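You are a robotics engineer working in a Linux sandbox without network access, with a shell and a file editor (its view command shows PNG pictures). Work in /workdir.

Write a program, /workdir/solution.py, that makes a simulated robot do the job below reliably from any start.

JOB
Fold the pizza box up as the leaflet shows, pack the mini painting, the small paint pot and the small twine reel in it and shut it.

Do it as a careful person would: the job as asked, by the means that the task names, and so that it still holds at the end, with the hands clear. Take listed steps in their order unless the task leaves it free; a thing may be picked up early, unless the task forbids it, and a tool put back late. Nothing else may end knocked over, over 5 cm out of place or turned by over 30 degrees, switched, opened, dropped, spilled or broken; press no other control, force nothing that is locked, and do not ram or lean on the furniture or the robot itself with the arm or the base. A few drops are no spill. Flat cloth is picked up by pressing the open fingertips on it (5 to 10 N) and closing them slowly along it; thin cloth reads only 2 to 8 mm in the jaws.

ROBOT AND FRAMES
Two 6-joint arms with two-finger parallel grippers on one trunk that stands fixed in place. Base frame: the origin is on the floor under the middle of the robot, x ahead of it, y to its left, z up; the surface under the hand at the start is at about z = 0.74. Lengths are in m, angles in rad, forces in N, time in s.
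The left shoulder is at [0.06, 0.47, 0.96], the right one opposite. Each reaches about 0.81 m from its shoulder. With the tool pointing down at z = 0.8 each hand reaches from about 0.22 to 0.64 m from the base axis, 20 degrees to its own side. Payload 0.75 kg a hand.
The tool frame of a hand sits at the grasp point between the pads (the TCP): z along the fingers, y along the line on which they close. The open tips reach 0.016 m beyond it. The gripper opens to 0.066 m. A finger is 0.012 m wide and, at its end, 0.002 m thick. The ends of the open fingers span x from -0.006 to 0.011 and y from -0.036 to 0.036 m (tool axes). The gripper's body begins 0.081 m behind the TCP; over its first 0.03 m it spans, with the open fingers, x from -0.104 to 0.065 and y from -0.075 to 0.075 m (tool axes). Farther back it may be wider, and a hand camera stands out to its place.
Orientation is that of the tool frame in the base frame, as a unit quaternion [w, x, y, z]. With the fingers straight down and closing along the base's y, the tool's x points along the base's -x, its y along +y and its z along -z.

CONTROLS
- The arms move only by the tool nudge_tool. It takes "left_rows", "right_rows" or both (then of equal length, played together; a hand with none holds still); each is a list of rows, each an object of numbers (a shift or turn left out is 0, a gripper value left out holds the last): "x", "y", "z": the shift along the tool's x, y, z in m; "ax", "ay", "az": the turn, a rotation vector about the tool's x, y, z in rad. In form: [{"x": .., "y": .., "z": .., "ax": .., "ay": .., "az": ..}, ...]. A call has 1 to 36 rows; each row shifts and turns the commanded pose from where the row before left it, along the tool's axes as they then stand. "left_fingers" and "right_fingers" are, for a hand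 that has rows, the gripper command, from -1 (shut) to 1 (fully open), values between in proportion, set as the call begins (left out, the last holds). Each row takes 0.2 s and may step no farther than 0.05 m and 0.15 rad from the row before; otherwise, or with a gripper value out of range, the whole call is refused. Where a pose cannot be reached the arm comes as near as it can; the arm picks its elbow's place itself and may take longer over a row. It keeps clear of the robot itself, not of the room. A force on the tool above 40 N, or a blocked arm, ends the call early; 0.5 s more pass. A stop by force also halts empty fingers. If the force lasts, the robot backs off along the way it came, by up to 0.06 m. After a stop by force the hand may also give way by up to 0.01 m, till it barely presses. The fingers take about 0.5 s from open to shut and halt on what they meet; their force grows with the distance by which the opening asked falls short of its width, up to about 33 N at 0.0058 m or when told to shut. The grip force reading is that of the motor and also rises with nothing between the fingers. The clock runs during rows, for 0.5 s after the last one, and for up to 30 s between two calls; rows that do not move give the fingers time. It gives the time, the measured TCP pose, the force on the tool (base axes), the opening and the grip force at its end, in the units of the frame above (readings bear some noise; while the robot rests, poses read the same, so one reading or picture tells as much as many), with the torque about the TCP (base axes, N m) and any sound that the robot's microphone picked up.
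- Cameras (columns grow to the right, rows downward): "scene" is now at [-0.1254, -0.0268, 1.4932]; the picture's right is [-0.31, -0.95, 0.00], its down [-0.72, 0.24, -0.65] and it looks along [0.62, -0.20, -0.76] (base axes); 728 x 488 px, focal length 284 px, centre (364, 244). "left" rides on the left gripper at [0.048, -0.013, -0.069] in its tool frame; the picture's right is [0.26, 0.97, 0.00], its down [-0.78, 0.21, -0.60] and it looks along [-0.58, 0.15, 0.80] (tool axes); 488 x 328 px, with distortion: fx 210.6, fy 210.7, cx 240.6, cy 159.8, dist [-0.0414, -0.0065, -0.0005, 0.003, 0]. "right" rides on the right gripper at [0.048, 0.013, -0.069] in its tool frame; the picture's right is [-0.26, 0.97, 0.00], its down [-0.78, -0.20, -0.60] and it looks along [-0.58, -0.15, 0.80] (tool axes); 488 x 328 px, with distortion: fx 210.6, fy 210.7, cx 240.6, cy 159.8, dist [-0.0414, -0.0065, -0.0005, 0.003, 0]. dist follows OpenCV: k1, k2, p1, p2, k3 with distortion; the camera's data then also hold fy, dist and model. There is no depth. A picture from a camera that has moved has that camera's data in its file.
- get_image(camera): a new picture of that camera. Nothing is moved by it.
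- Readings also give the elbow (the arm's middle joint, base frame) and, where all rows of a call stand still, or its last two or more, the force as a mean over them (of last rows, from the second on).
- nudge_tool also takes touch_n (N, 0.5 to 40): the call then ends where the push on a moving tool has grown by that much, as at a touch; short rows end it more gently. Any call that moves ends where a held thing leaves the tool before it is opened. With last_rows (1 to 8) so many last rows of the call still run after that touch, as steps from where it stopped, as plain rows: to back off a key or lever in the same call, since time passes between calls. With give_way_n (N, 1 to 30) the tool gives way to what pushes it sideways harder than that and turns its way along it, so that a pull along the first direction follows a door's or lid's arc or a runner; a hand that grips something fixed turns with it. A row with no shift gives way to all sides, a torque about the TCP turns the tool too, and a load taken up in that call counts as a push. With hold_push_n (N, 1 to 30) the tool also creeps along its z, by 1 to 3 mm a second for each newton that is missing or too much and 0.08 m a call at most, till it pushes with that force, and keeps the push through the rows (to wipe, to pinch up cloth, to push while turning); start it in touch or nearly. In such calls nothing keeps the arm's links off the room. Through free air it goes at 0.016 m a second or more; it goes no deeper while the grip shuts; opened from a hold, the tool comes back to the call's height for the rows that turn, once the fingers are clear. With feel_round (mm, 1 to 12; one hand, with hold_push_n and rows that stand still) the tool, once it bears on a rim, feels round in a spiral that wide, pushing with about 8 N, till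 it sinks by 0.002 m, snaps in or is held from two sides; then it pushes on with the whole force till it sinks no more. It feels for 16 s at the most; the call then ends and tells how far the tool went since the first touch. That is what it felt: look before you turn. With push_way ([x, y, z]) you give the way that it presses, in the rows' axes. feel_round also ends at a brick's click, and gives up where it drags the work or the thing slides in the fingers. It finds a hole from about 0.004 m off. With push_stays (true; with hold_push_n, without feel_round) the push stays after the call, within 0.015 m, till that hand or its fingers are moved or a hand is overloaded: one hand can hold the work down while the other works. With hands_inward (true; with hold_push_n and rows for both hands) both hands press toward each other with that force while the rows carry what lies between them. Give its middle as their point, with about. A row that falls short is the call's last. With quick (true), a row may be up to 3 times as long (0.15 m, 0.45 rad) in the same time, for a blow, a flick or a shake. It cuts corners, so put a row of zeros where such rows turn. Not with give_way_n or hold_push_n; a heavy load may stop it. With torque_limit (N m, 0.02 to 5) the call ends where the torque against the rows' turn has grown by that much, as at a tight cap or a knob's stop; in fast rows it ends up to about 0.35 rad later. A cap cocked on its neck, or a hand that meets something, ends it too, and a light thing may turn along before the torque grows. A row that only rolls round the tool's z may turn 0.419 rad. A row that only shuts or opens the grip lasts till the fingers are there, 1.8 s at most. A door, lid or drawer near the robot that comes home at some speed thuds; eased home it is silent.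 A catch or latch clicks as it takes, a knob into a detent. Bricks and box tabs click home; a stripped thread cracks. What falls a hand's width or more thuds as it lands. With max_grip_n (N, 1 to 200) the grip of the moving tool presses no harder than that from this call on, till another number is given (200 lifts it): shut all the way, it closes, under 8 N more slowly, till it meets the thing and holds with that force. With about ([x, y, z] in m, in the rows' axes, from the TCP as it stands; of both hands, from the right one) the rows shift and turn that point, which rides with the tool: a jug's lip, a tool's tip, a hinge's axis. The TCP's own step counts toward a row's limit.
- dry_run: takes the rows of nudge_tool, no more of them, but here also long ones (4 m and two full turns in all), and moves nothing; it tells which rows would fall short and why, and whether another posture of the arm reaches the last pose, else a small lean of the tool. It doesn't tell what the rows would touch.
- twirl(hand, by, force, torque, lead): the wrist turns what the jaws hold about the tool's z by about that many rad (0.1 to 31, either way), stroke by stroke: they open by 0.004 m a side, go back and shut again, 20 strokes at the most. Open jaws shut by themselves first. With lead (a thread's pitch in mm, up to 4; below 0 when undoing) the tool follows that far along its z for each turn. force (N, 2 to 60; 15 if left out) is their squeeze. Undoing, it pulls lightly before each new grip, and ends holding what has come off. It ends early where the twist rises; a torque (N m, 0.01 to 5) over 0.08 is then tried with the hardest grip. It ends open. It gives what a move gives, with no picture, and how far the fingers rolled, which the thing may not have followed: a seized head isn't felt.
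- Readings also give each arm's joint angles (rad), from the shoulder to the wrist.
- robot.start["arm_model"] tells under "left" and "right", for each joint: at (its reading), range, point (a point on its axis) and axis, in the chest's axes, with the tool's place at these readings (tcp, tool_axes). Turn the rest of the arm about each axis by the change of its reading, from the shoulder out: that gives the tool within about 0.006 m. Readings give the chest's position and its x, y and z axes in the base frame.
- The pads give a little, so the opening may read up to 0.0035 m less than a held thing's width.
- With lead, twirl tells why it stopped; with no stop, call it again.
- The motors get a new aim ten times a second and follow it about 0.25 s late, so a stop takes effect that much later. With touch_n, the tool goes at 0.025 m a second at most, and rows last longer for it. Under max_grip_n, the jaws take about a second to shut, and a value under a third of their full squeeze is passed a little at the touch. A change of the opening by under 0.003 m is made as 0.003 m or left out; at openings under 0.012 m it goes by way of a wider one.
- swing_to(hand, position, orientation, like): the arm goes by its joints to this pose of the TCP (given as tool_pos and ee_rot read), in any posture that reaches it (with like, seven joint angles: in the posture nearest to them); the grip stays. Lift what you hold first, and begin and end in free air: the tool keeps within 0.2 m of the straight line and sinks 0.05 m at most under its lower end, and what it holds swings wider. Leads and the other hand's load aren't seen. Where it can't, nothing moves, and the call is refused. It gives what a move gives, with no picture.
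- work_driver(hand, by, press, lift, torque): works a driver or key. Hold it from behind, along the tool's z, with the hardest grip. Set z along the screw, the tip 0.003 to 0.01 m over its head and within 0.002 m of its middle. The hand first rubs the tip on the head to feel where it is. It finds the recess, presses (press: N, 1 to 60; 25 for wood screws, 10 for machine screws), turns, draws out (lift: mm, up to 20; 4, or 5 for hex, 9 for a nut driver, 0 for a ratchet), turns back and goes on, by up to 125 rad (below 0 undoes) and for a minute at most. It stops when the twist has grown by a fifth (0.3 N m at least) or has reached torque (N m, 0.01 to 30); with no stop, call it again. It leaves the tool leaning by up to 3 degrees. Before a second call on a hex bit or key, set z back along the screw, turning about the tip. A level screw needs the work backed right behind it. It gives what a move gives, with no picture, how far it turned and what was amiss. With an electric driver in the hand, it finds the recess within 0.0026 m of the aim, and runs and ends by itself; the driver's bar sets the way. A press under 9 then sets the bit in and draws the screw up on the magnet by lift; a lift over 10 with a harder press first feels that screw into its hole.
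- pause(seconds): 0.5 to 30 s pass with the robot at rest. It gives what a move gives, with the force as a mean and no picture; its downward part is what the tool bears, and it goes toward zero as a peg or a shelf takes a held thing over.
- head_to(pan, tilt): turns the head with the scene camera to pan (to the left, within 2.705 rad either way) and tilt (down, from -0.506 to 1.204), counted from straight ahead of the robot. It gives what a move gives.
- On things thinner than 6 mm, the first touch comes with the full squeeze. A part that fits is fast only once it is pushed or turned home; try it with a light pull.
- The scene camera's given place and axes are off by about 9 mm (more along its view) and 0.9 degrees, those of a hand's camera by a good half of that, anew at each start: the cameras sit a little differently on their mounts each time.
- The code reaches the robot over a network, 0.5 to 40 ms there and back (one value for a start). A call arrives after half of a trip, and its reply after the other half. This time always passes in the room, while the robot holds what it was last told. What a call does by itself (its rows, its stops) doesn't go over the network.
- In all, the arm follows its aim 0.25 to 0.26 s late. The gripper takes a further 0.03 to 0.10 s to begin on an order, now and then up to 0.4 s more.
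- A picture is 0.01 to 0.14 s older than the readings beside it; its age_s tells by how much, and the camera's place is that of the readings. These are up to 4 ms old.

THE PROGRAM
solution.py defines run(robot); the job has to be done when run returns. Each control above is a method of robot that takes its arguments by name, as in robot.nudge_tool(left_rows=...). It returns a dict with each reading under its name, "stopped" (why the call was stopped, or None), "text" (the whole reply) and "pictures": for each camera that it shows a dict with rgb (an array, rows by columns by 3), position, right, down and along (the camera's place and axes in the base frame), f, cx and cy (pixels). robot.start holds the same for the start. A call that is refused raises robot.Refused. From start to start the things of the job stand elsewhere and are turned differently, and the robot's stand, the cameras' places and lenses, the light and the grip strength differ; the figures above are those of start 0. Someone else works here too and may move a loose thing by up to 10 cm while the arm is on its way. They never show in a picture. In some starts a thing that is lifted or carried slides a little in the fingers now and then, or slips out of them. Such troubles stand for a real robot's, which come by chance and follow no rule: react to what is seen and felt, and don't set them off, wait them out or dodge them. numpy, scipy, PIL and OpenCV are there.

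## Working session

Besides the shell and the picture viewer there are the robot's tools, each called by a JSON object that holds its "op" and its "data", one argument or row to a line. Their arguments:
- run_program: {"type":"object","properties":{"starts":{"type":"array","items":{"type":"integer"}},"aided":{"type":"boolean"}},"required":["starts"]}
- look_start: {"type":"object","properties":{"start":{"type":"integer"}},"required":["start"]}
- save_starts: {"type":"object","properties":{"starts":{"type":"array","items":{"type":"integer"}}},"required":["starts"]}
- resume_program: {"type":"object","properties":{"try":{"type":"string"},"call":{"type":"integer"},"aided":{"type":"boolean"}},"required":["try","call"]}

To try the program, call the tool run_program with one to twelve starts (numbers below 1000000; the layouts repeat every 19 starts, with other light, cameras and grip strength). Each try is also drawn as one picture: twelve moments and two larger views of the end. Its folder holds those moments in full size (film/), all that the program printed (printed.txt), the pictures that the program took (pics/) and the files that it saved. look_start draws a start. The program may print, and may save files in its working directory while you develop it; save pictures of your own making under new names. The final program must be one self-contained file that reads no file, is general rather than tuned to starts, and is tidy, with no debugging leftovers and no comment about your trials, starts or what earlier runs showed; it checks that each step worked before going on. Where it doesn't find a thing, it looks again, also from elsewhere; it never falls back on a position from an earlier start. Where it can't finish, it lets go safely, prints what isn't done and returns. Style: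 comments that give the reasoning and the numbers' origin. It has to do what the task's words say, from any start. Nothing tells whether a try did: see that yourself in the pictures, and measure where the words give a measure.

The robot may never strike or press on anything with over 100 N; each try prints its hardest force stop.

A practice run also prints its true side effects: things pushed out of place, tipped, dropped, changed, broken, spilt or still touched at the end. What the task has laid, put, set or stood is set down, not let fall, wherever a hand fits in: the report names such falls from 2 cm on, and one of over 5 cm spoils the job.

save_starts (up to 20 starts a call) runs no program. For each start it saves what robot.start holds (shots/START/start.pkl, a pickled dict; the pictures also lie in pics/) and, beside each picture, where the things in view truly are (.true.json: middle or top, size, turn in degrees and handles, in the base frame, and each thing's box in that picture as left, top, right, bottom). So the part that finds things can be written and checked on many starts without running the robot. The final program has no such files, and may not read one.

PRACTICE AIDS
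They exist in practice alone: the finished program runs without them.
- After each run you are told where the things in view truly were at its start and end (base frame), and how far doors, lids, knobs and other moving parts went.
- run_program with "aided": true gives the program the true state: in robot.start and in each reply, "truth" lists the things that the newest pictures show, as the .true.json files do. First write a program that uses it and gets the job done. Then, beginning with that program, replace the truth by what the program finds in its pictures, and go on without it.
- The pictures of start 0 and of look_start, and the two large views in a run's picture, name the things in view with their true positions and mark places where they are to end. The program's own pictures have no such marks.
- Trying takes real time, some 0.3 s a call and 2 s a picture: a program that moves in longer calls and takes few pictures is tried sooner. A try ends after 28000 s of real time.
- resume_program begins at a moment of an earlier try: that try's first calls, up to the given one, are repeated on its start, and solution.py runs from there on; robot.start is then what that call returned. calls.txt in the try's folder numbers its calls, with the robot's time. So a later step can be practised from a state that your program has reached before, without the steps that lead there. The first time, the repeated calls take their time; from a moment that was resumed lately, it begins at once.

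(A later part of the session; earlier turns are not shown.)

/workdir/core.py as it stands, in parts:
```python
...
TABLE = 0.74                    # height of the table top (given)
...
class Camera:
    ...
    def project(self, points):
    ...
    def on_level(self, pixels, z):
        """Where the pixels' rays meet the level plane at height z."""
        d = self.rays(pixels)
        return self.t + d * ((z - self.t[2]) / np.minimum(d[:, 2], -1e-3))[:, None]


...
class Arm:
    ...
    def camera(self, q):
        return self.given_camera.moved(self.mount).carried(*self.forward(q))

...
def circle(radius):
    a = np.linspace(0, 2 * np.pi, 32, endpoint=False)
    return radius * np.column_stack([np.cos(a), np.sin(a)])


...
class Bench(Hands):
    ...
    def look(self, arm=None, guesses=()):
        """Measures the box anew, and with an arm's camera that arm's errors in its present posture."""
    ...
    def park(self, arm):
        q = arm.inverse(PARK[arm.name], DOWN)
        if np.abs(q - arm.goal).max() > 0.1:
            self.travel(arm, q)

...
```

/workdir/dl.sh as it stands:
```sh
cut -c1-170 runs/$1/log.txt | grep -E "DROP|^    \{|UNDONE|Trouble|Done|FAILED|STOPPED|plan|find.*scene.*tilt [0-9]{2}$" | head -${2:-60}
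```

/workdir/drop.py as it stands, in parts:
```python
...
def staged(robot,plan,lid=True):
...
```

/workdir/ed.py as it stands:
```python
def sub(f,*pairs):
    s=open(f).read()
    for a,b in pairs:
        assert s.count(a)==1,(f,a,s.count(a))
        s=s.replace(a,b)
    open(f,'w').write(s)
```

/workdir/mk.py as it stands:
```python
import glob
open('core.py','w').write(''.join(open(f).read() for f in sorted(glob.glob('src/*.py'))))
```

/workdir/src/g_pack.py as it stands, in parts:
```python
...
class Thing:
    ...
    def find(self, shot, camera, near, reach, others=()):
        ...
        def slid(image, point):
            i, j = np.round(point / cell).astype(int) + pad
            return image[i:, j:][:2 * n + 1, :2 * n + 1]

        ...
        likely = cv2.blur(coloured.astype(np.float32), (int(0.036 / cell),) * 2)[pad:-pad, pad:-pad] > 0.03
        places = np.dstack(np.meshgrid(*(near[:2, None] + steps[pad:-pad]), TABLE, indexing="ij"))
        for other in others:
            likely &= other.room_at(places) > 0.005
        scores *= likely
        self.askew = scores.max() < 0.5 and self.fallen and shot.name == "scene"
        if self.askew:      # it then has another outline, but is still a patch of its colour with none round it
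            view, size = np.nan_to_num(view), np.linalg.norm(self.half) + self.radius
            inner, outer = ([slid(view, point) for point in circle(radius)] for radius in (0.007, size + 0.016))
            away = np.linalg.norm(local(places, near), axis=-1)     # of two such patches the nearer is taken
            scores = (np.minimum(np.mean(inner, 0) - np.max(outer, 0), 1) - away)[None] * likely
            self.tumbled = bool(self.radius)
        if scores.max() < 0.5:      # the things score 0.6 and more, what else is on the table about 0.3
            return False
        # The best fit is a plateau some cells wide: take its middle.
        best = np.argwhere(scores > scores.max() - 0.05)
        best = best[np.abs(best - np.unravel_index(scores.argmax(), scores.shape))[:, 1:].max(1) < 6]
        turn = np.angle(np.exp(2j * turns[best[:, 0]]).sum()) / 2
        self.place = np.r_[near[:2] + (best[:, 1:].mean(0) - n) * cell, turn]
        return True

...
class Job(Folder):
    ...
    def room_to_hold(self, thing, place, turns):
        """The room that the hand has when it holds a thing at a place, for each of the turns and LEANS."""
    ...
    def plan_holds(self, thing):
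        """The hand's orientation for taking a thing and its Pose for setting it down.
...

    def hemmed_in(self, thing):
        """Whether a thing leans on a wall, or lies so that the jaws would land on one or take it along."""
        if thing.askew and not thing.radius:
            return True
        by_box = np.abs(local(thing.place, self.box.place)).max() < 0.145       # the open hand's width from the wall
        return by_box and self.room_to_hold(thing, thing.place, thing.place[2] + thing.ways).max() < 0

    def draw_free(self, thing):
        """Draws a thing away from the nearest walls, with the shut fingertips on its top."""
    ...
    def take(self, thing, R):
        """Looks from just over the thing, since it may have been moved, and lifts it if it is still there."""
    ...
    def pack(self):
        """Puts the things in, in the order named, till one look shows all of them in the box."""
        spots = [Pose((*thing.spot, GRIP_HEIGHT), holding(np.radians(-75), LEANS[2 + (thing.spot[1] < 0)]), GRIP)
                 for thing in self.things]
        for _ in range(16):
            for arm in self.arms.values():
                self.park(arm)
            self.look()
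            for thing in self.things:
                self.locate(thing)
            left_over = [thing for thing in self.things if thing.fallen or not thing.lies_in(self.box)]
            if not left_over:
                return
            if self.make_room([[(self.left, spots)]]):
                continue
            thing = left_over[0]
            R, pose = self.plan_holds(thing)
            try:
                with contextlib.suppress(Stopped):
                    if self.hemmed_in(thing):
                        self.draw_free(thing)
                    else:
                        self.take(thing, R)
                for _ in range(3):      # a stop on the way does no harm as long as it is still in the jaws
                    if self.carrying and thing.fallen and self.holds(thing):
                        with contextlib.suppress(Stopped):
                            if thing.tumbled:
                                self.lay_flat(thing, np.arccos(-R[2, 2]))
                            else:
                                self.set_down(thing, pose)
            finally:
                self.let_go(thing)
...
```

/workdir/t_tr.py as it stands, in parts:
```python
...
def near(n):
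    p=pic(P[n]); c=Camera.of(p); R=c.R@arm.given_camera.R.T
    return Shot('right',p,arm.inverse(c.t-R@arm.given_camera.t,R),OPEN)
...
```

{"op": "resume_program", "data": {
  "try": "134_start961",
  "call": 836,
  "aided": true
}}

```text
start 961: the program ran to its end; ended at 2174 s after 680 calls; force stops 0; side effects: none; picture: runs/145_start961/film.png
truly, at the start (base frame, m): pizza box middle [0.383, -0.257, 0.741], turned -153.0 degrees; mini painting middle [0.508, 0.11, 0.752], turned -86.0 degrees; pizza box inside top [0.384, -0.258, 0.743], turned -153.0 degrees; small paint pot middle [0.418, 0.103, 0.754], turned -86.0 degrees; small twine reel middle [0.34, 0.097, 0.754], turned -86.0 degrees; pizza box back wall middle [0.437, -0.365, 0.741], turned to -0.0 degrees (shut 90.0, open 0.0); pizza box right back ear middle [0.333, -0.416, 0.741], turned to 0.0 degrees (shut 90.0, open 0.0); pizza box left back ear middle [0.54, -0.312, 0.741], turned to 0.0 degrees (shut 90.0, open 0.0); pizza box right side middle [0.28, -0.308, 0.741], turned to 0.0 degrees (shut 90.0, open 0.0); pizza box left side middle [0.486, -0.205, 0.741], turned to 0.0 degrees (shut 90.0, open 0.0); kit tray middle [0.428, 0.104, 0.745], turned -86.0 degrees; pizza box inner wall middle [0.305, -0.1, 0.741], turned to 0.0 degrees (shut 90.0, open 0.0); pizza box lid middle [0.489, -0.468, 0.741], turned to 0.0 degrees (shut 90.0, open 0.0); pizza box wall top middle [0.317, -0.124, 0.741], turned to -0.0 degrees (shut 90.0, open 0.0); pizza box front wall middle [0.329, -0.148, 0.741], turned to -0.0 degrees (shut 90.0, open 0.0); pizza box right lid wing middle [0.395, -0.518, 0.741], turned to 0.0 degrees (shut 90.0, open 0.0)
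truly, at the end (base frame, m): pizza box middle [0.311, -0.059, 0.741], turned -177.0 degrees; mini painting middle [0.284, -0.103, 0.751], turned 3.0 degrees; pizza box inside top [0.311, -0.06, 0.743], turned -177.0 degrees; small paint pot middle [0.346, -0.082, 0.753], turned -46.0 degrees; small twine reel middle [0.319, -0.015, 0.753], turned 107.0 degrees; pizza box lid flap middle [0.325, -0.337, 0.898], turned to 61.3 degrees (shut 90.0, open 0.0); pizza box right lid wing middle [0.235, -0.264, 0.839], turned to 92.8 degrees (shut 90.0, open 0.0); pizza box lid middle [0.321, -0.268, 0.822], turned to 7.1 degrees (shut 90.0, open 0.0); pizza box left lid wing middle [0.406, -0.255, 0.839], turned to 93.3 degrees (shut 90.0, open 0.0); yellow t-shirt middle [0.565, 0.405, 0.762], its own corners (two of the hem, then the upper outer ends) [[0.616, 0.428, 0.743], [0.561, 0.399, 0.742], [0.533, 0.467, 0.741], [0.609, 0.29, 0.741]], the middle of its top edge [0.52, 0.37, 0.742], 22% lying open
truly, parts that move: pizza box back wall turns from 90 (shut) to 0 (open) degrees: -0 at the start, -0 to 35 on the way, 30.9 at the end; pizza box right back ear turns from 90 (shut) to 0 (open) degrees: 0 at the start, 0 to 90.4 on the way, 90.3 at the end; pizza box left back ear turns from 90 (shut) to 0 (open) degrees: 0 at the start, 0 to 92 on the way, 91.9 at the end; pizza box right side turns from 90 (shut) to 0 (open) degrees: 0 at the start, 0 to 89.4 on the way, 89.4 at the end; pizza box left side turns from 90 (shut) to 0 (open) degrees: 0 at the start, 0 to 89.8 on the way, 89.8 at the end; pizza box inner wall turns from 90 (shut) to 0 (open) degrees: 0 at the start, 0 to 96.9 on the way, 96.9 at the end; pizza box lid turns from 90 (shut) to 0 (open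) degrees: 0 at the start, 0 to 8.4 on the way, 7.1 at the end; pizza box wall top turns from 90 (shut) to 0 (open) degrees: -0 at the start, -0 to 82.2 on the way, 82.2 at the end
UNDONE []
[1516] end fS=90 nS=89 fFE=90 nFE=90 fBE=92 nBE=90 F=90 T=82 I=97 B=31 L=7 fW=93 nW=93 P=61 [311. -59.   3.]
```

{"op": "resume_program", "data": {
  "try": "134_start967",
  "call": 800,
  "aided": true
}}

```text
start 967: the program ran to its end; ended at 2006 s after 556 calls; force stops 0; side effects: kit twine was dropped, not set down; small twine reel was let fall 6 cm into its place; picture: runs/146_start967/film.png
truly, at the start (base frame, m): pizza box middle [0.311, -0.056, 0.741], turned 167.0 degrees; mini painting middle [0.482, 0.257, 0.752], turned -97.0 degrees; pizza box inside top [0.311, -0.058, 0.743], turned 167.0 degrees; small paint pot middle [0.393, 0.267, 0.754], turned -97.0 degrees; small twine reel middle [0.315, 0.277, 0.754], turned -97.0 degrees; pizza box right side middle [0.198, -0.031, 0.741], turned to 0.0 degrees (shut 90.0, open 0.0); pizza box back wall middle [0.284, -0.174, 0.741], turned to -0.0 degrees (shut 90.0, open 0.0); pizza box front wall middle [0.338, 0.062, 0.741], turned to -0.0 degrees (shut 90.0, open 0.0); kit tray middle [0.403, 0.266, 0.745], turned -97.0 degrees; pizza box right back ear middle [0.172, -0.148, 0.741], turned to 0.0 degrees (shut 90.0, open 0.0); pizza box left side middle [0.424, -0.082, 0.741], turned to 0.0 degrees (shut 90.0, open 0.0); pizza box right front ear middle [0.225, 0.089, 0.741], turned to -0.0 degrees (shut 90.0, open 0.0); pizza box wall top middle [0.344, 0.088, 0.741], turned to -0.0 degrees (shut 90.0, open 0.0); pizza box inner wall middle [0.349, 0.115, 0.741], turned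 to 0.0 degrees (shut 90.0, open 0.0); pizza box left back ear middle [0.397, -0.199, 0.741], turned to 0.0 degrees (shut 90.0, open 0.0); pizza box left front ear middle [0.451, 0.038, 0.741], turned to -0.0 degrees (shut 90.0, open 0.0)
truly, at the end (base frame, m): pizza box middle [0.314, -0.042, 0.741], turned -161.0 degrees; mini painting middle [0.299, -0.087, 0.751], turned 19.0 degrees; pizza box inside top [0.314, -0.043, 0.743], turned -161.0 degrees; small paint pot middle [0.355, -0.053, 0.753], turned -119.0 degrees; small twine reel middle [0.342, 0.018, 0.753], turned -64.0 degrees; pizza box lid flap middle [0.405, -0.307, 0.897], turned to 60.2 degrees (shut 90.0, open 0.0); pizza box right lid wing middle [0.298, -0.26, 0.838], turned to 93.6 degrees (shut 90.0, open 0.0); yellow t-shirt middle [0.515, 0.505, 0.762], its own corners (two of the hem, then the upper outer ends) [[0.565, 0.529, 0.743], [0.511, 0.5, 0.742], [0.482, 0.567, 0.741], [0.559, 0.39, 0.741]], the middle of its top edge [0.469, 0.47, 0.742], 22% lying open; pizza box lid middle [0.382, -0.241, 0.822], turned to 7.4 degrees (shut 90.0, open 0.0); kit tray middle [0.403, 0.266, 0.745], turned -97.0 degrees; pizza box left lid wing middle [0.461, -0.204, 0.839], turned to 91.2 degrees (shut 90.0, open 0.0)
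truly, parts that move: pizza box right side turns from 90 (shut) to 0 (open) degrees: 0 at the start, 0 to 90.1 on the way, 90.1 at the end; pizza box back wall turns from 90 (shut) to 0 (open) degrees: -0 at the start, -0 to 35.4 on the way, 30.2 at the end; pizza box front wall turns from 90 (shut) to 0 (open) degrees: -0 at the start, -0 to 89.5 on the way, 89.5 at the end; pizza box right back ear turns from 90 (shut) to 0 (open) degrees: 0 at the start, 0 to 95.4 on the way, 95.3 at the end; pizza box left side turns from 90 (shut) to 0 (open) degrees: 0 at the start, 0 to 89.3 on the way, 89.3 at the end; pizza box right front ear turns from 90 (shut) to 0 (open) degrees: -0 at the start, -0 to 89.6 on the way, 89.6 at the end; pizza box wall top turns from 90 (shut) to 0 (open) degrees: -0 at the start, -0 to 81.3 on the way, 81.3 at the end; pizza box inner wall turns from 90 (shut) to 0 (open) degrees: 0 at the start, 0 to 97.8 on the way, 97.7 at the end
UNDONE ['the packing']
[1356] end fS=89 nS=90 fFE=90 nFE=90 fBE=90 nBE=95 F=90 T=81 I=98 B=30 L=7 fW=91 nW=94 P=60 [314. -42.  19.]
```

{"op": "resume_program", "data": {
  "try": "134_start953",
  "call": 903,
  "aided": true
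}}

```text
start 953: the program ran to its end; ended at 1695 s after 305 calls; force stops 0; side effects: none; picture: runs/147_start953/film.png
truly, at the start (base frame, m): pizza box middle [0.418, -0.153, 0.741], turned -171.0 degrees; mini painting middle [0.332, 0.159, 0.752], turned 97.0 degrees; pizza box inside top [0.418, -0.154, 0.743], turned -171.0 degrees; small paint pot middle [0.421, 0.169, 0.754], turned 97.0 degrees; small twine reel middle [0.499, 0.178, 0.754], turned 97.0 degrees; kit tray middle [0.411, 0.168, 0.745], turned 97.0 degrees; pizza box right side middle [0.304, -0.171, 0.741], turned to 0.0 degrees (shut 90.0, open 0.0); pizza box right front ear middle [0.285, -0.05, 0.741], turned to -0.0 degrees (shut 90.0, open 0.0); pizza box front wall middle [0.399, -0.033, 0.741], turned to -0.0 degrees (shut 90.0, open 0.0); pizza box wall top middle [0.395, -0.006, 0.741], turned to -0.0 degrees (shut 90.0, open 0.0); pizza box inner wall middle [0.391, 0.02, 0.741], turned to 0.0 degrees (shut 90.0, open 0.0); pizza box right back ear middle [0.322, -0.289, 0.741], turned to 0.0 degrees (shut 90.0, open 0.0); pizza box back wall middle [0.437, -0.272, 0.741], turned to -0.0 degrees (shut 90.0, open 0.0); pizza box left side middle [0.532, -0.135, 0.741], turned to 0.0 degrees (shut 90.0, open 0.0); pizza box left front ear middle [0.513, -0.014, 0.741], turned to -0.0 degrees (shut 90.0, open 0.0); pizza box left back ear middle [0.551, -0.254, 0.741], turned to 0.0 degrees (shut 90.0, open 0.0)
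truly, at the end (base frame, m): pizza box middle [0.342, -0.049, 0.741], turned 172.0 degrees; mini painting middle [0.309, -0.088, 0.751], turned 173.0 degrees; pizza box inside top [0.342, -0.051, 0.743], turned 172.0 degrees; small paint pot middle [0.38, -0.077, 0.753], turned -24.0 degrees; small twine reel middle [0.355, -0.01, 0.753], turned 2.0 degrees; pizza box lid flap middle [0.307, -0.315, 0.91], turned to 60.5 degrees (shut 90.0, open 0.0); pizza box lid middle [0.315, -0.252, 0.829], turned to 8.3 degrees (shut 90.0, open 0.0); pizza box left lid wing middle [0.402, -0.253, 0.846], turned to 92.3 degrees (shut 90.0, open 0.0); pizza box right lid wing middle [0.231, -0.231, 0.846], turned to 93.6 degrees (shut 90.0, open 0.0); yellow t-shirt middle [0.565, 0.405, 0.762], its own corners (two of the hem, then the upper outer ends) [[0.616, 0.428, 0.743], [0.561, 0.399, 0.742], [0.533, 0.467, 0.741], [0.609, 0.29, 0.741]], the middle of its top edge [0.52, 0.37, 0.742], 22% lying open
truly, parts that move: pizza box right side turns from 90 (shut) to 0 (open) degrees: 0 at the start, 0 to 89.5 on the way, 89.4 at the end; pizza box right front ear turns from 90 (shut) to 0 (open) degrees: -0 at the start, -0 to 89.6 on the way, 89.6 at the end; pizza box front wall turns from 90 (shut) to 0 (open) degrees: -0 at the start, -0 to 89.5 on the way, 89.5 at the end; pizza box wall top turns from 90 (shut) to 0 (open) degrees: -0 at the start, -0 to 79.3 on the way, 79.3 at the end; pizza box inner wall turns from 90 (shut) to 0 (open) degrees: 0 at the start, 0 to 99.7 on the way, 99.7 at the end; pizza box right back ear turns from 90 (shut) to 0 (open) degrees: 0 at the start, 0 to 90.1 on the way, 90 at the end; pizza box back wall turns from 90 (shut) to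 0 (open) degrees: -0 at the start, -0 to 35 on the way, 33.6 at the end; pizza box left side turns from 90 (shut) to 0 (open) degrees: 0 at the start, 0 to 88.7 on the way, 88.7 at the end
UNDONE []
[1208] end fS=89 nS=89 fFE=90 nFE=90 fBE=90 nBE=90 F=90 T=79 I=100 B=34 L=8 fW=92 nW=94 P=60 [342. -49.  -8.]
```

```bash
cd /workdir && for r in 145_start961 146_start967 147_start953; do sh dl.sh $r 26; echo; done; cp old/core_133.py solution.py
```

```text
[865] plan mini painting [206. 160.] room 21 take turn 6 lean 16 put turn -90 lean 16
[875] DROP painting at [119.6  65.   77.2]
    {'painting': ([0.421, 0.029, 0.773], 60)}
[884] find painting scene [431.  49.   0.] err [10. 20.] turn 55 tilt 60
[886] plan mini painting [120. 104.] room -4 take turn -0 lean 16 put turn -90 lean 16
[899] find painting scene [447.  33.   0.] err [23. 15.] turn -5 tilt 84
[901] plan mini painting [143.  87.] room 8 take turn -0 lean 16 put turn -90 lean 16
[914] find painting scene [447.  32.   0.] err [23. 14.] turn -5 tilt 84
[916] plan mini painting [143.  88.] room 8 take turn -0 lean 16 put turn -90 lean 16
[929] find painting scene [447.  31.   0.] err [24. 13.] turn -5 tilt 84
[931] plan mini painting [143.  86.] room 10 take turn -0 lean 16 put turn -90 lean 16
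[944] find painting scene [446.  31.   0.] err [23. 14.] turn -5 tilt 84
[946] plan mini painting [142.  86.] room 9 take turn -0 lean 16 put turn -90 lean 16
[959] find painting scene [445.  31.   0.] err [22. 14.] turn -5 tilt 84
[961] plan mini painting [143.  85.] room 8 take turn -0 lean 16 put turn -90 lean 16
[974] find painting scene [446.  30.   0.] err [24. 13.] turn -5 tilt 84
[976] plan mini painting [145.  83.] room 10 take turn -0 lean 16 put turn -90 lean 16
[989] find painting scene [446.  29.   0.] err [24. 12.] turn -5 tilt 84
[991] plan mini painting [145.  82.] room 11 take turn -0 lean 16 put turn -90 lean 16
[1004] find painting scene [446.  28.   0.] err [24. 11.] turn -4 tilt 84
[1006] plan mini painting [145.  81.] room 12 take turn -0 lean 16 put turn -90 lean 16
[1019] find painting scene [444.  31.   0.] err [22. 14.] turn -4 tilt 84
[1021] plan mini painting [144.  84.] room 9 take turn -0 lean 16 put turn -90 lean 16
[1034] find painting scene [444.  30.   0.] err [22. 13.] turn -4 tilt 84
[1036] plan mini painting [144.  83.] room 10 take turn -0 lean 16 put turn -90 lean 16
[1049] find painting scene [446.  29.   0.] err [24. 12.] turn -4 tilt 84

[813] plan mini painting [104. 327.] room 31 take turn -5 lean 8 put turn -90 lean 8
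[823] DROP painting at [67.2 83.6 82.1]
    {'painting': ([0.408, 0.017, 0.8], 5)}
[834] plan mini painting [101.  87.] room -26 take turn -60 lean 40 put turn -90 lean 40
[849] plan mini painting [100.  80.] room -29 take turn -60 lean 16 put turn -90 lean 16
[880] plan mini painting [94. 66.] room -30 take turn 142 lean 32 put turn -90 lean 32
[895] plan mini painting [27. 20.] room 15 take turn -11 lean 8 put turn -90 lean 8
[918] plan small paint pot [178. 269.] room 37 take turn -150 lean 16 put turn -30 lean 16
[928] DROP pot at [129.   71.5  74.1]
    {'pot': ([0.409, 0.078, 0.75], 0)}
[939] plan small paint pot [130.  87.] room 19 take turn -150 lean 16 put turn -30 lean 16
[970] plan small paint pot [-14.  37.] room 18 take turn -90 lean 8 put turn -30 lean 16
[993] plan small twine reel [107. 300.] room 35 take turn -165 lean 8 put turn 75 lean 8
[1004] DROP reel at [50.7 89.8 84.9]
    {'reel': ([0.342, 0.018, 0.753], 180)}
[1015] plan small twine reel [48. 47.] room 1 take turn 60 lean 32 put turn 30 lean 32
[1024] plan small twine reel [48. 47.] room 1 take turn 60 lean 32 put turn 30 lean 32
[1033] plan small twine reel [48. 47.] room 1 take turn 60 lean 32 put turn 30 lean 32
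[1042] plan small twine reel [48. 47.] room 1 take turn 60 lean 32 put turn 30 lean 32
[1051] plan small twine reel [48. 48.] room 1 take turn 60 lean 32 put turn 30 lean 32
[1060] plan small twine reel [48. 47.] room 1 take turn 60 lean 32 put turn 30 lean 32
Trouble with the packing: the small twine reel is not in the box
[1070] plan small twine reel [48. 47.] room 1 take turn 60 lean 32 put turn 30 lean 32
[1079] plan small twine reel [48. 47.] room 1 take turn 60 lean 32 put turn 30 lean 32
[1088] plan small twine reel [48. 47.] room 1 take turn 60 lean 32 put turn 30 lean 32
[1097] plan small twine reel [48. 47.] room 1 take turn 60 lean 32 put turn 30 lean 32

[916] plan mini painting [-32. 209.] room 37 take turn -173 lean 16 put turn -90 lean 16
[927] DROP painting at [-13.1  77.5  76.5]
    {'painting': ([0.343, 0.002, 0.775], 37)}
[936] find painting scene [351.   1.  43.] err [ 8. -1.] turn -19 tilt 37
[938] plan mini painting [ 8. 56.] room 1 take turn 43 lean 32 put turn -90 lean 32
[947] find painting scene [351.   1.  42.] err [ 8. -1.] turn -20 tilt 37
[949] plan mini painting [ 8. 56.] room 0 take turn 42 lean 32 put turn -90 lean 32
[958] find painting scene [351.   1.  43.] err [ 8. -1.] turn -19 tilt 37
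[960] plan mini painting [ 8. 56.] room 1 take turn 43 lean 32 put turn -90 lean 32
[969] find painting scene [351.   1.  42.] err [ 8. -1.] turn -20 tilt 37
[971] plan mini painting [ 8. 56.] room 0 take turn 42 lean 32 put turn -90 lean 32
[980] find painting scene [352.   1.  44.] err [ 9. -1.] turn -18 tilt 37
[982] plan mini painting [ 9. 56.] room 2 take turn 44 lean 32 put turn -90 lean 32
[991] find painting scene [350.   2.  43.] err [7. 0.] turn -19 tilt 37
[993] plan mini painting [ 7. 57.] room -0 take turn 43 lean 32 put turn -90 lean 32
[1008] plan mini painting [ 4. 41.] room 14 take turn -106 lean 16 put turn -90 lean 16
[1021] plan mini painting [ 3. 41.] room 15 take turn -107 lean 16 put turn -90 lean 16
[1034] plan mini painting [ 4. 41.] room 15 take turn -107 lean 16 put turn -90 lean 16
[1057] plan small paint pot [ 55. 230.] room 34 take turn 30 lean 32 put turn -15 lean 32
[1066] DROP pot at [ 56.2 231.6  78.2]
    {'pot': ([0.422, 0.169, 0.754], 0)}
[1077] plan small paint pot [ 55. 230.] room 34 take turn 30 lean 32 put turn -15 lean 32
[1108] plan small paint pot [-15.  37.] room 17 take turn 45 lean 16 put turn -30 lean 16
[1131] plan small twine reel [128. 247.] room 29 take turn 120 lean 0 put turn 105 lean 0
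[1141] DROP reel at [ 58.2 113.4  78.4]
    {'reel': ([0.439, 0.086, 0.75], 180)}
```

```bash
cd /workdir && grep -A12 "^\[1015\] plan" runs/146_start967/log.txt | cut -c1-150; echo; grep -A5 "^\[949\] plan" runs/147_start953/log.txt | cut -c1-150;  echo; grep -A8 "^\[1021\] plan" runs/147_start953/log.txt | cut -c1-150; echo; sh dl.sh 145_start961 200 | tail -n 32 | cut -c1-80; grep -n -A8 "def reach" src/b_arm.py
```

```text
[1015] plan small twine reel [48. 47.] room 1 take turn 60 lean 32 put turn 30 lean 32
[1016] let go small twine reel fallen True tumbled True w 65.9 at [43.4 48.  79.4] F [-1.6, 4.5, 1.0]
   resync l [-4. -2. -2.]
[1021] look - fBE=95(+6) | at [314. -41.  19.] err [-1.1  0.1  0.1] play 0 share 0.92 0.3s
[1024] find reel scene [344.  20.   0.] err [2. 2.] tilt 180
[1024] plan small twine reel [48. 47.] room 1 take turn 60 lean 32 put turn 30 lean 32
[1025] let go small twine reel fallen True tumbled True w 65.9 at [45.  47.4 78.7] F [-6.2, 14.7, 1.6]
   resync l [-3. -0. -2.]
[1030] look - fBE=96(+6) | at [314. -41.  19.] err [-1.1  0.1  0.1] play 0 share 0.93 0.2s
[1033] find reel scene [344.  20.   0.] err [2. 2.] tilt 180
[1033] plan small twine reel [48. 47.] room 1 take turn 60 lean 32 put turn 30 lean 32
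[1034] let go small twine reel fallen True tumbled True w 65.9 at [46.3 44.9 80.2] F [-3.3, 7.8, 1.1]
   resync l [-1. -3.  1.]

[949] plan mini painting [ 8. 56.] room 0 take turn 42 lean 32 put turn -90 lean 32
[952] find painting left NONE [0.343, 0.002, 0.775] 
[952] let go mini painting fallen True tumbled False w 64.0 at [-13.6  30.2  79.2] F [-5.6, 14.8, 0.7]
   resync l [-2. -1. -1.]
[957] look - fBE=95(+4) | at [336. -53.  -7.] err [-0.4  0.3  0.1] play 0 share 0.93 0.3s
[958] find painting scene [351.   1.  43.] err [ 8. -1.] turn -19 tilt 37

[1021] plan mini painting [ 3. 41.] room 15 take turn -107 lean 16 put turn -90 lean 16
[1024] find painting left [347. -14.  75.] err [-6. -1.] turn 1
[1026] find painting left NONE [0.353, -0.013, 0.751] 
[1026] let go mini painting fallen True tumbled False w 64.0 at [ 4.6 47.4 48.1] F [-5.6, 7.3, 2.1]
   resync l [-2.  1. -1.]
[1031] look - fBE=95(+5) | at [336. -53.  -7.] err [-0.3  0.3  0.1] play 0 share 0.94 0.3s
[1032] find painting scene [345. -13.  73.] err [-8.  0.] turn -1
[1034] plan mini painting [ 4. 41.] room 15 take turn -107 lean 16 put turn -90 lean 16
[1037] find painting left [346. -15.  75.] err [-7. -2.] turn 1

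[1157] plan mini painting [144.  81.] room 12 take turn -0 lean 16 put turn -90 
[1170] find painting scene [442.  23.   0.] err [22.  8.] turn 19 tilt 78
[1172] plan mini painting [141.  77.] room 12 take turn -0 lean 16 put turn -90 
[1185] find painting scene [436.  21.   0.] err [18.  8.] turn 30 tilt 72
[1187] plan mini painting [138.  75.] room 12 take turn -0 lean 16 put turn -90 
[1200] find painting scene [426.  16.   0.] err [10.  6.] turn 45 tilt 64
[1202] plan mini painting [131.  70.] room 9 take turn -0 lean 16 put turn -90 l
[1215] find painting scene [428. -15.   0.] err [ 16. -16.] turn 57 tilt 65
[1231] find painting scene [445.  -8.   0.] err [ 20. -16.] turn 60 tilt 91
[1233] plan mini painting [132.  45.] room 7 take turn -0 lean 16 put turn -90 l
[1246] find painting scene [415.  -3. -85.] err [ 7. -1.] turn 1 tilt 90
[1248] plan mini painting [106.  52.] room -27 take turn -85 lean 8 put turn -90
   [1253] STOPPED stopped in row 6 (left hand): the force on the tool changed by
[1280] plan mini painting [128.  58.] room 8 take turn -0 lean 16 put turn -90 l
[1295] plan mini painting [139.  54.] room -9 take turn -88 lean 40 put turn -90
[1310] plan mini painting [160.  62.] room 11 take turn -87 lean 16 put turn -90
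[1333] plan small paint pot [120. 156.] room 24 take turn -120 lean 32 put turn 
[1343] DROP pot at [ 90.8 114.1  86.5]
    {'pot': ([0.388, 0.069, 0.766], 80)}
Trouble with the packing: the small paint pot is not in the box
[1354] find pot scene [397.  65.   0.] err [ 9. -4.] tilt 80
[1355] plan small paint pot [ 90. 119.] room 8 take turn -75 lean 32 put turn -1
[1385] find pot scene [325. -30.   0.] err [6. 8.] tilt 80
[1386] plan small paint pot [12. 28.] room 17 take turn 30 lean 24 put turn -30 
[1417] plan small paint pot [16. 48.] room 18 take turn -75 lean 16 put turn -30
[1440] plan small twine reel [ 41. 154.] room 33 take turn -90 lean 0 put turn 9
[1450] DROP reel at [ 26.4 100.3  80.9]
    {'reel': ([0.333, 0.092, 0.754], 180)}
[1461] plan small twine reel [ 34. 149.] room 33 take turn -90 lean 0 put turn 9
[1492] plan small twine reel [-12.  38.] room 18 take turn 90 lean 0 put turn 90
Done after 2174 s: the packing
UNDONE []
120:    def reach(self, p, R):
121-        """The posture for a pose that the arm is really to take."""
122-        q = self.inverse(p, R)
123-        if self.ease(q) < -0.2:
124-            raise Stopped("the %s arm does not reach" % self.name)
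125-        return q
126-
127-    def pose(self):
128-        """Where the tool truly is."""
```

```bash
cd /workdir && python3 - <<'E'
from ed import sub
sub('src/g_pack.py',
('''            inner, outer = ([slid(view, point) for point in circle(radius)] for radius in (0.007, size + 0.016))
''','''            inner, outer = ([slid(view, point) for point in circle(radius)] for radius in (0.35 * size, size + 0.016))
'''),
('''        self.place = np.r_[near[:2] + (best[:, 1:].mean(0) - n) * cell, turn]
''','''        middle = np.r_[near[:2] + (best[:, 1:].mean(0) - n) * cell, top]
        if self.askew and not self.radius:      # the middle of a painting that leans on a wall is some 4 cm up
            middle = camera.on_level(camera.project(middle), TABLE + 0.04)[0]
        self.place = np.r_[middle[:2], turn]
'''),
('''    def hemmed_in(self, thing):
        """Whether a thing leans on a wall, or lies so that the jaws would land on one or take it along."""
''','''    def hemmed_in(self, thing, missed):
        """Whether a thing leans on a wall, or lies so that the jaws would land on one or take it along.

        By the box, that is also taken to be why the last try has `missed` it."""
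'''),
('''        return by_box and self.room_to_hold(thing, thing.place, thing.place[2] + thing.ways).max() < 0
''','''        return by_box and (missed or self.room_to_hold(thing, thing.place, thing.place[2] + thing.ways).max() < 0)
'''),
('''        for _ in range(16):
            for arm in self.arms.values():
                self.park(arm)
            self.look()
''','''        missed = False
        for _ in range(16):
            for arm in self.arms.values():
                self.park(arm)
            self.look()
'''),
('''            R, pose = self.plan_holds(thing)
            try:
                with contextlib.suppress(Stopped):
                    if self.hemmed_in(thing):
                        self.draw_free(thing)
                    else:
                        self.take(thing, R)
''','''            (R, pose), hemmed = self.plan_holds(thing), self.hemmed_in(thing, missed)
            try:
                with contextlib.suppress(Stopped):
                    if hemmed:
                        self.draw_free(thing)
                    else:
                        self.take(thing, R)
                missed = thing.fallen and not (hemmed or self.carrying)
'''))
E
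python3 mk.py; cat > solution.py <<'E'
import sys; sys.path.insert(0,'/workdir')
from drop import *
def run(robot):
    staged(robot,{1193:{'painting':[(2,0.4)],'pot':[(2,0.4)],'reel':[(2,0.45)]},
                  1114:{'painting':[(2,0.6)],'pot':[(2,0.65)],'reel':[(2,0.75)]},
                  1271:{'painting':[(2,0.5)],'pot':[(1,1.0)],'reel':[(2,0.62)]}}[round(robot.start['time'])],True)
E
cat > dl.sh <<'E'
grep -E "^    \{|UNDONE|Trouble|Done|FAILED|STOPPED|plan" runs/$1/log.txt | sed -E 's/^\[[0-9]+\] plan [a-z ]* ([a-z]+) (\[.*\]) room (-?[0-9]+).*/\1\2r\3/' | cut -c1-70 | tr '\n' ' '; echo
E
```

```text
(no output)
```

{"op": "resume_program", "data": {
  "try": "134_start961",
  "call": 836,
  "aided": true
}}

```text
start 961: the program ran to its end; ended at 1631 s after 289 calls; force stops 0; side effects: none; picture: runs/148_start961/film.png
truly, at the start (base frame, m): pizza box middle [0.383, -0.257, 0.741], turned -153.0 degrees; mini painting middle [0.508, 0.11, 0.752], turned -86.0 degrees; pizza box inside top [0.384, -0.258, 0.743], turned -153.0 degrees; small paint pot middle [0.418, 0.103, 0.754], turned -86.0 degrees; small twine reel middle [0.34, 0.097, 0.754], turned -86.0 degrees; pizza box back wall middle [0.437, -0.365, 0.741], turned to -0.0 degrees (shut 90.0, open 0.0); pizza box right back ear middle [0.333, -0.416, 0.741], turned to 0.0 degrees (shut 90.0, open 0.0); pizza box left back ear middle [0.54, -0.312, 0.741], turned to 0.0 degrees (shut 90.0, open 0.0); pizza box right side middle [0.28, -0.308, 0.741], turned to 0.0 degrees (shut 90.0, open 0.0); pizza box left side middle [0.486, -0.205, 0.741], turned to 0.0 degrees (shut 90.0, open 0.0); kit tray middle [0.428, 0.104, 0.745], turned -86.0 degrees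; pizza box inner wall middle [0.305, -0.1, 0.741], turned to 0.0 degrees (shut 90.0, open 0.0); pizza box lid middle [0.489, -0.468, 0.741], turned to 0.0 degrees (shut 90.0, open 0.0); pizza box wall top middle [0.317, -0.124, 0.741], turned to -0.0 degrees (shut 90.0, open 0.0); pizza box front wall middle [0.329, -0.148, 0.741], turned to -0.0 degrees (shut 90.0, open 0.0); pizza box right lid wing middle [0.395, -0.518, 0.741], turned to 0.0 degrees (shut 90.0, open 0.0)
truly, at the end (base frame, m): pizza box middle [0.294, -0.072, 0.741], turned -171.0 degrees; mini painting middle [0.271, -0.118, 0.751], turned -171.0 degrees; pizza box inside top [0.294, -0.074, 0.743], turned -171.0 degrees; small paint pot middle [0.339, -0.097, 0.753], turned 157.0 degrees; small twine reel middle [0.299, -0.029, 0.753], turned 71.0 degrees; yellow t-shirt middle [0.565, 0.405, 0.762], its own corners (two of the hem, then the upper outer ends) [[0.616, 0.428, 0.743], [0.561, 0.399, 0.742], [0.533, 0.467, 0.741], [0.609, 0.29, 0.741]], the middle of its top edge [0.52, 0.37, 0.742], 22% lying open
truly, parts that move: pizza box back wall turns from 90 (shut) to 0 (open) degrees: -0 at the start, -0 to 90.6 on the way, 87.5 at the end; pizza box right back ear turns from 90 (shut) to 0 (open) degrees: 0 at the start, 0 to 90.8 on the way, 89.4 at the end; pizza box left back ear turns from 90 (shut) to 0 (open) degrees: 0 at the start, 0 to 92 on the way, 89.6 at the end; pizza box right side turns from 90 (shut) to 0 (open) degrees: 0 at the start, 0 to 89.6 on the way, 89.6 at the end; pizza box left side turns from 90 (shut) to 0 (open) degrees: 0 at the start, 0 to 89.6 on the way, 89.6 at the end; pizza box inner wall turns from 90 (shut) to 0 (open) degrees: 0 at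 the start, 0 to 96.9 on the way, 96.3 at the end; pizza box lid turns from 90 (shut) to 0 (open) degrees: 0 at the start, 0 to 94.6 on the way, 94.5 at the end; pizza box wall top turns from 90 (shut) to 0 (open) degrees: -0 at the start, -0 to 82.8 on the way, 82.8 at the end
UNDONE []
[1125] end fS=89 nS=89 fFE=90 nFE=90 fBE=92 nBE=90 F=90 T=82 I=97 B=90 L=63 fW=93 nW=93 P=61 [294. -72.   9.]
```

{"op": "resume_program", "data": {
  "try": "134_start967",
  "call": 800,
  "aided": true
}}

```text
start 967: the program ran to its end; ended at 1567 s after 294 calls; force stops 0; side effects: none; picture: runs/149_start967/film.png
truly, at the start (base frame, m): pizza box middle [0.311, -0.056, 0.741], turned 167.0 degrees; mini painting middle [0.482, 0.257, 0.752], turned -97.0 degrees; pizza box inside top [0.311, -0.058, 0.743], turned 167.0 degrees; small paint pot middle [0.393, 0.267, 0.754], turned -97.0 degrees; small twine reel middle [0.315, 0.277, 0.754], turned -97.0 degrees; pizza box right side middle [0.198, -0.031, 0.741], turned to 0.0 degrees (shut 90.0, open 0.0); pizza box back wall middle [0.284, -0.174, 0.741], turned to -0.0 degrees (shut 90.0, open 0.0); pizza box front wall middle [0.338, 0.062, 0.741], turned to -0.0 degrees (shut 90.0, open 0.0); kit tray middle [0.403, 0.266, 0.745], turned -97.0 degrees; pizza box right back ear middle [0.172, -0.148, 0.741], turned to 0.0 degrees (shut 90.0, open 0.0); pizza box left side middle [0.424, -0.082, 0.741], turned to 0.0 degrees (shut 90.0, open 0.0); pizza box right front ear middle [0.225, 0.089, 0.741], turned to -0.0 degrees (shut 90.0, open 0.0); pizza box wall top middle [0.344, 0.088, 0.741], turned to -0.0 degrees (shut 90.0, open 0.0); pizza box inner wall middle [0.349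, 0.115, 0.741], turned to 0.0 degrees (shut 90.0, open 0.0); pizza box left back ear middle [0.397, -0.199, 0.741], turned to 0.0 degrees (shut 90.0, open 0.0); pizza box left front ear middle [0.451, 0.038, 0.741], turned to -0.0 degrees (shut 90.0, open 0.0)
truly, at the end (base frame, m): pizza box middle [0.318, -0.021, 0.741], turned -168.0 degrees; mini painting middle [0.302, -0.068, 0.751], turned 16.0 degrees; pizza box inside top [0.319, -0.023, 0.743], turned -168.0 degrees; small paint pot middle [0.359, -0.039, 0.753], turned 54.0 degrees; small twine reel middle [0.319, 0.024, 0.753], turned 4.0 degrees; yellow t-shirt middle [0.515, 0.505, 0.762], its own corners (two of the hem, then the upper outer ends) [[0.565, 0.529, 0.743], [0.511, 0.5, 0.742], [0.482, 0.567, 0.741], [0.559, 0.39, 0.741]], the middle of its top edge [0.469, 0.47, 0.742], 22% lying open; kit tray middle [0.403, 0.266, 0.745], turned -97.0 degrees
truly, parts that move: pizza box right side turns from 90 (shut) to 0 (open) degrees: 0 at the start, 0 to 90.1 on the way, 90.1 at the end; pizza box back wall turns from 90 (shut) to 0 (open) degrees: -0 at the start, -0 to 90.6 on the way, 87.7 at the end; pizza box front wall turns from 90 (shut) to 0 (open) degrees: -0 at the start, -0 to 89.5 on the way, 89.5 at the end; pizza box right back ear turns from 90 (shut) to 0 (open) degrees: 0 at the start, 0 to 95.4 on the way, 89.4 at the end; pizza box left side turns from 90 (shut) to 0 (open) degrees: 0 at the start, 0 to 89.6 on the way, 89.6 at the end; pizza box right front ear turns from 90 (shut) to 0 (open) degrees: -0 at the start, -0 to 89.6 on the way, 89.6 at the end; pizza box wall top turns from 90 (shut) to 0 (open) degrees: -0 at the start, -0 to 81.6 on the way, 81.6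 at the end; pizza box inner wall turns from 90 (shut) to 0 (open) degrees: 0 at the start, 0 to 97.8 on the way, 97.5 at the end
UNDONE []
[1094] end fS=89 nS=90 fFE=90 nFE=90 fBE=90 nBE=95 F=90 T=81 I=98 B=90 L=64 fW=91 nW=94 P=60 [318. -21.  12.]
```

{"op": "resume_program", "data": {
  "try": "134_start953",
  "call": 903,
  "aided": true
}}

```text
start 953: the program ran to its end; ended at 1690 s after 283 calls; force stops 0; side effects: none; picture: runs/150_start953/film.png
truly, at the start (base frame, m): pizza box middle [0.418, -0.153, 0.741], turned -171.0 degrees; mini painting middle [0.332, 0.159, 0.752], turned 97.0 degrees; pizza box inside top [0.418, -0.154, 0.743], turned -171.0 degrees; small paint pot middle [0.421, 0.169, 0.754], turned 97.0 degrees; small twine reel middle [0.499, 0.178, 0.754], turned 97.0 degrees; kit tray middle [0.411, 0.168, 0.745], turned 97.0 degrees; pizza box right side middle [0.304, -0.171, 0.741], turned to 0.0 degrees (shut 90.0, open 0.0); pizza box right front ear middle [0.285, -0.05, 0.741], turned to -0.0 degrees (shut 90.0, open 0.0); pizza box front wall middle [0.399, -0.033, 0.741], turned to -0.0 degrees (shut 90.0, open 0.0); pizza box wall top middle [0.395, -0.006, 0.741], turned to -0.0 degrees (shut 90.0, open 0.0); pizza box inner wall middle [0.391, 0.02, 0.741], turned to 0.0 degrees (shut 90.0, open 0.0); pizza box right back ear middle [0.322, -0.289, 0.741], turned to 0.0 degrees (shut 90.0, open 0.0); pizza box back wall middle [0.437, -0.272, 0.741], turned to -0.0 degrees (shut 90.0, open 0.0); pizza box left side middle [0.532, -0.135, 0.741], turned to 0.0 degrees (shut 90.0, open 0.0); pizza box left front ear middle [0.513, -0.014, 0.741], turned to -0.0 degrees (shut 90.0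, open 0.0); pizza box left back ear middle [0.551, -0.254, 0.741], turned to 0.0 degrees (shut 90.0, open 0.0)
truly, at the end (base frame, m): pizza box middle [0.344, -0.15, 0.741], turned 177.0 degrees; mini painting middle [0.313, -0.188, 0.751], turned 177.0 degrees; pizza box inside top [0.344, -0.151, 0.743], turned 177.0 degrees; small paint pot middle [0.386, -0.173, 0.753], turned -19.0 degrees; small twine reel middle [0.357, -0.105, 0.753], turned 14.0 degrees; yellow t-shirt middle [0.565, 0.405, 0.762], its own corners (two of the hem, then the upper outer ends) [[0.616, 0.428, 0.743], [0.561, 0.399, 0.742], [0.533, 0.467, 0.741], [0.609, 0.29, 0.741]], the middle of its top edge [0.52, 0.37, 0.742], 22% lying open; pizza box back wall middle [0.339, -0.247, 0.766], turned to 87.5 degrees (shut 90.0, open 0.0); pizza box right back ear middle [0.275, -0.24, 0.766], turned to 89.5 degrees (shut 90.0, open 0.0); pizza box left back ear middle [0.404, -0.246, 0.766], turned to 89.7 degrees (shut 90.0, open 0.0)
truly, parts that move: pizza box right side turns from 90 (shut) to 0 (open) degrees: 0 at the start, 0 to 89.6 on the way, 89.6 at the end; pizza box right front ear turns from 90 (shut) to 0 (open) degrees: -0 at the start, -0 to 89.6 on the way, 89.6 at the end; pizza box front wall turns from 90 (shut) to 0 (open) degrees: -0 at the start, -0 to 89.5 on the way, 89.5 at the end; pizza box wall top turns from 90 (shut) to 0 (open) degrees: -0 at the start, -0 to 79.4 on the way, 79.4 at the end; pizza box inner wall turns from 90 (shut) to 0 (open) degrees: 0 at the start, 0 to 99.8 on the way, 99.6 at the end; pizza box right back ear turns from 90 (shut) to 0 (open) degrees: 0 at the start, 0 to 90.1 on the way, 89.5 at the end; pizza box back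 wall turns from 90 (shut) to 0 (open) degrees: -0 at the start, -0 to 90.5 on the way, 87.5 at the end; pizza box left side turns from 90 (shut) to 0 (open) degrees: 0 at the start, 0 to 89.6 on the way, 89.6 at the end
UNDONE []
[1186] end fS=89 nS=89 fFE=90 nFE=90 fBE=90 nBE=90 F=90 T=79 I=100 B=88 L=63 fW=92 nW=94 P=60 [ 344. -150.   -3.]
```

```bash
cd /workdir && for r in 148_start961 149_start967 150_start953; do sh dl.sh $r; echo; done; cp old/core_133.py solution.py
```

```text
painting[207. 160.]r21     {'painting': ([0.433, -0.002, 0.771], 46)} painting[119.  45.]r1 painting[151.  61.]r8 pot[131. 156.]r24     {'pot': ([0.522, 0.135, 0.754], 180)} pot[238. 177.]r25 pot[-15.  34.]r17 reel[ 53. 159.]r33     {'reel': ([0.37, 0.113, 0.754], 0)} reel[ 84. 171.]r34 reel[-17.  38.]r18 Done after 1532 s: the packing Done after 1626 s: shutting the lid UNDONE [] 

painting[104. 327.]r31     {'painting': ([0.409, 0.018, 0.8], 5)} painting[102.  87.]r-25 painting[96. 79.]r-30 painting[27. 21.]r16 pot[143. 269.]r36     {'pot': ([0.373, 0.182, 0.75], 180)} pot[ 99. 192.]r36 pot[-20.  36.]r18 reel[ 69. 294.]r35     {'reel': ([0.326, 0.116, 0.75], 180)} reel[ 35. 137.]r24 reel[-14.  38.]r18 Done after 1492 s: the packing Done after 1564 s: shutting the lid UNDONE [] 

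painting[-32. 209.]r37     {'painting': ([0.339, 0.0, 0.774], 45)} painting[ 4. 52.]r3 painting[ 4. 52.]r2 painting[ 5. 39.]r14 pot[ 56. 228.]r34     {'pot': ([0.423, 0.17, 0.754], 0)} pot[ 57. 230.]r34 pot[-14.  37.]r18 reel[129. 245.]r28     {'reel': ([0.424, 0.092, 0.756], 164)} reel[ 66. 149.]r28 reel[-19.  39.]r18 Done after 1595 s: the packing Done after 1683 s: shutting the lid UNDONE [] 
```

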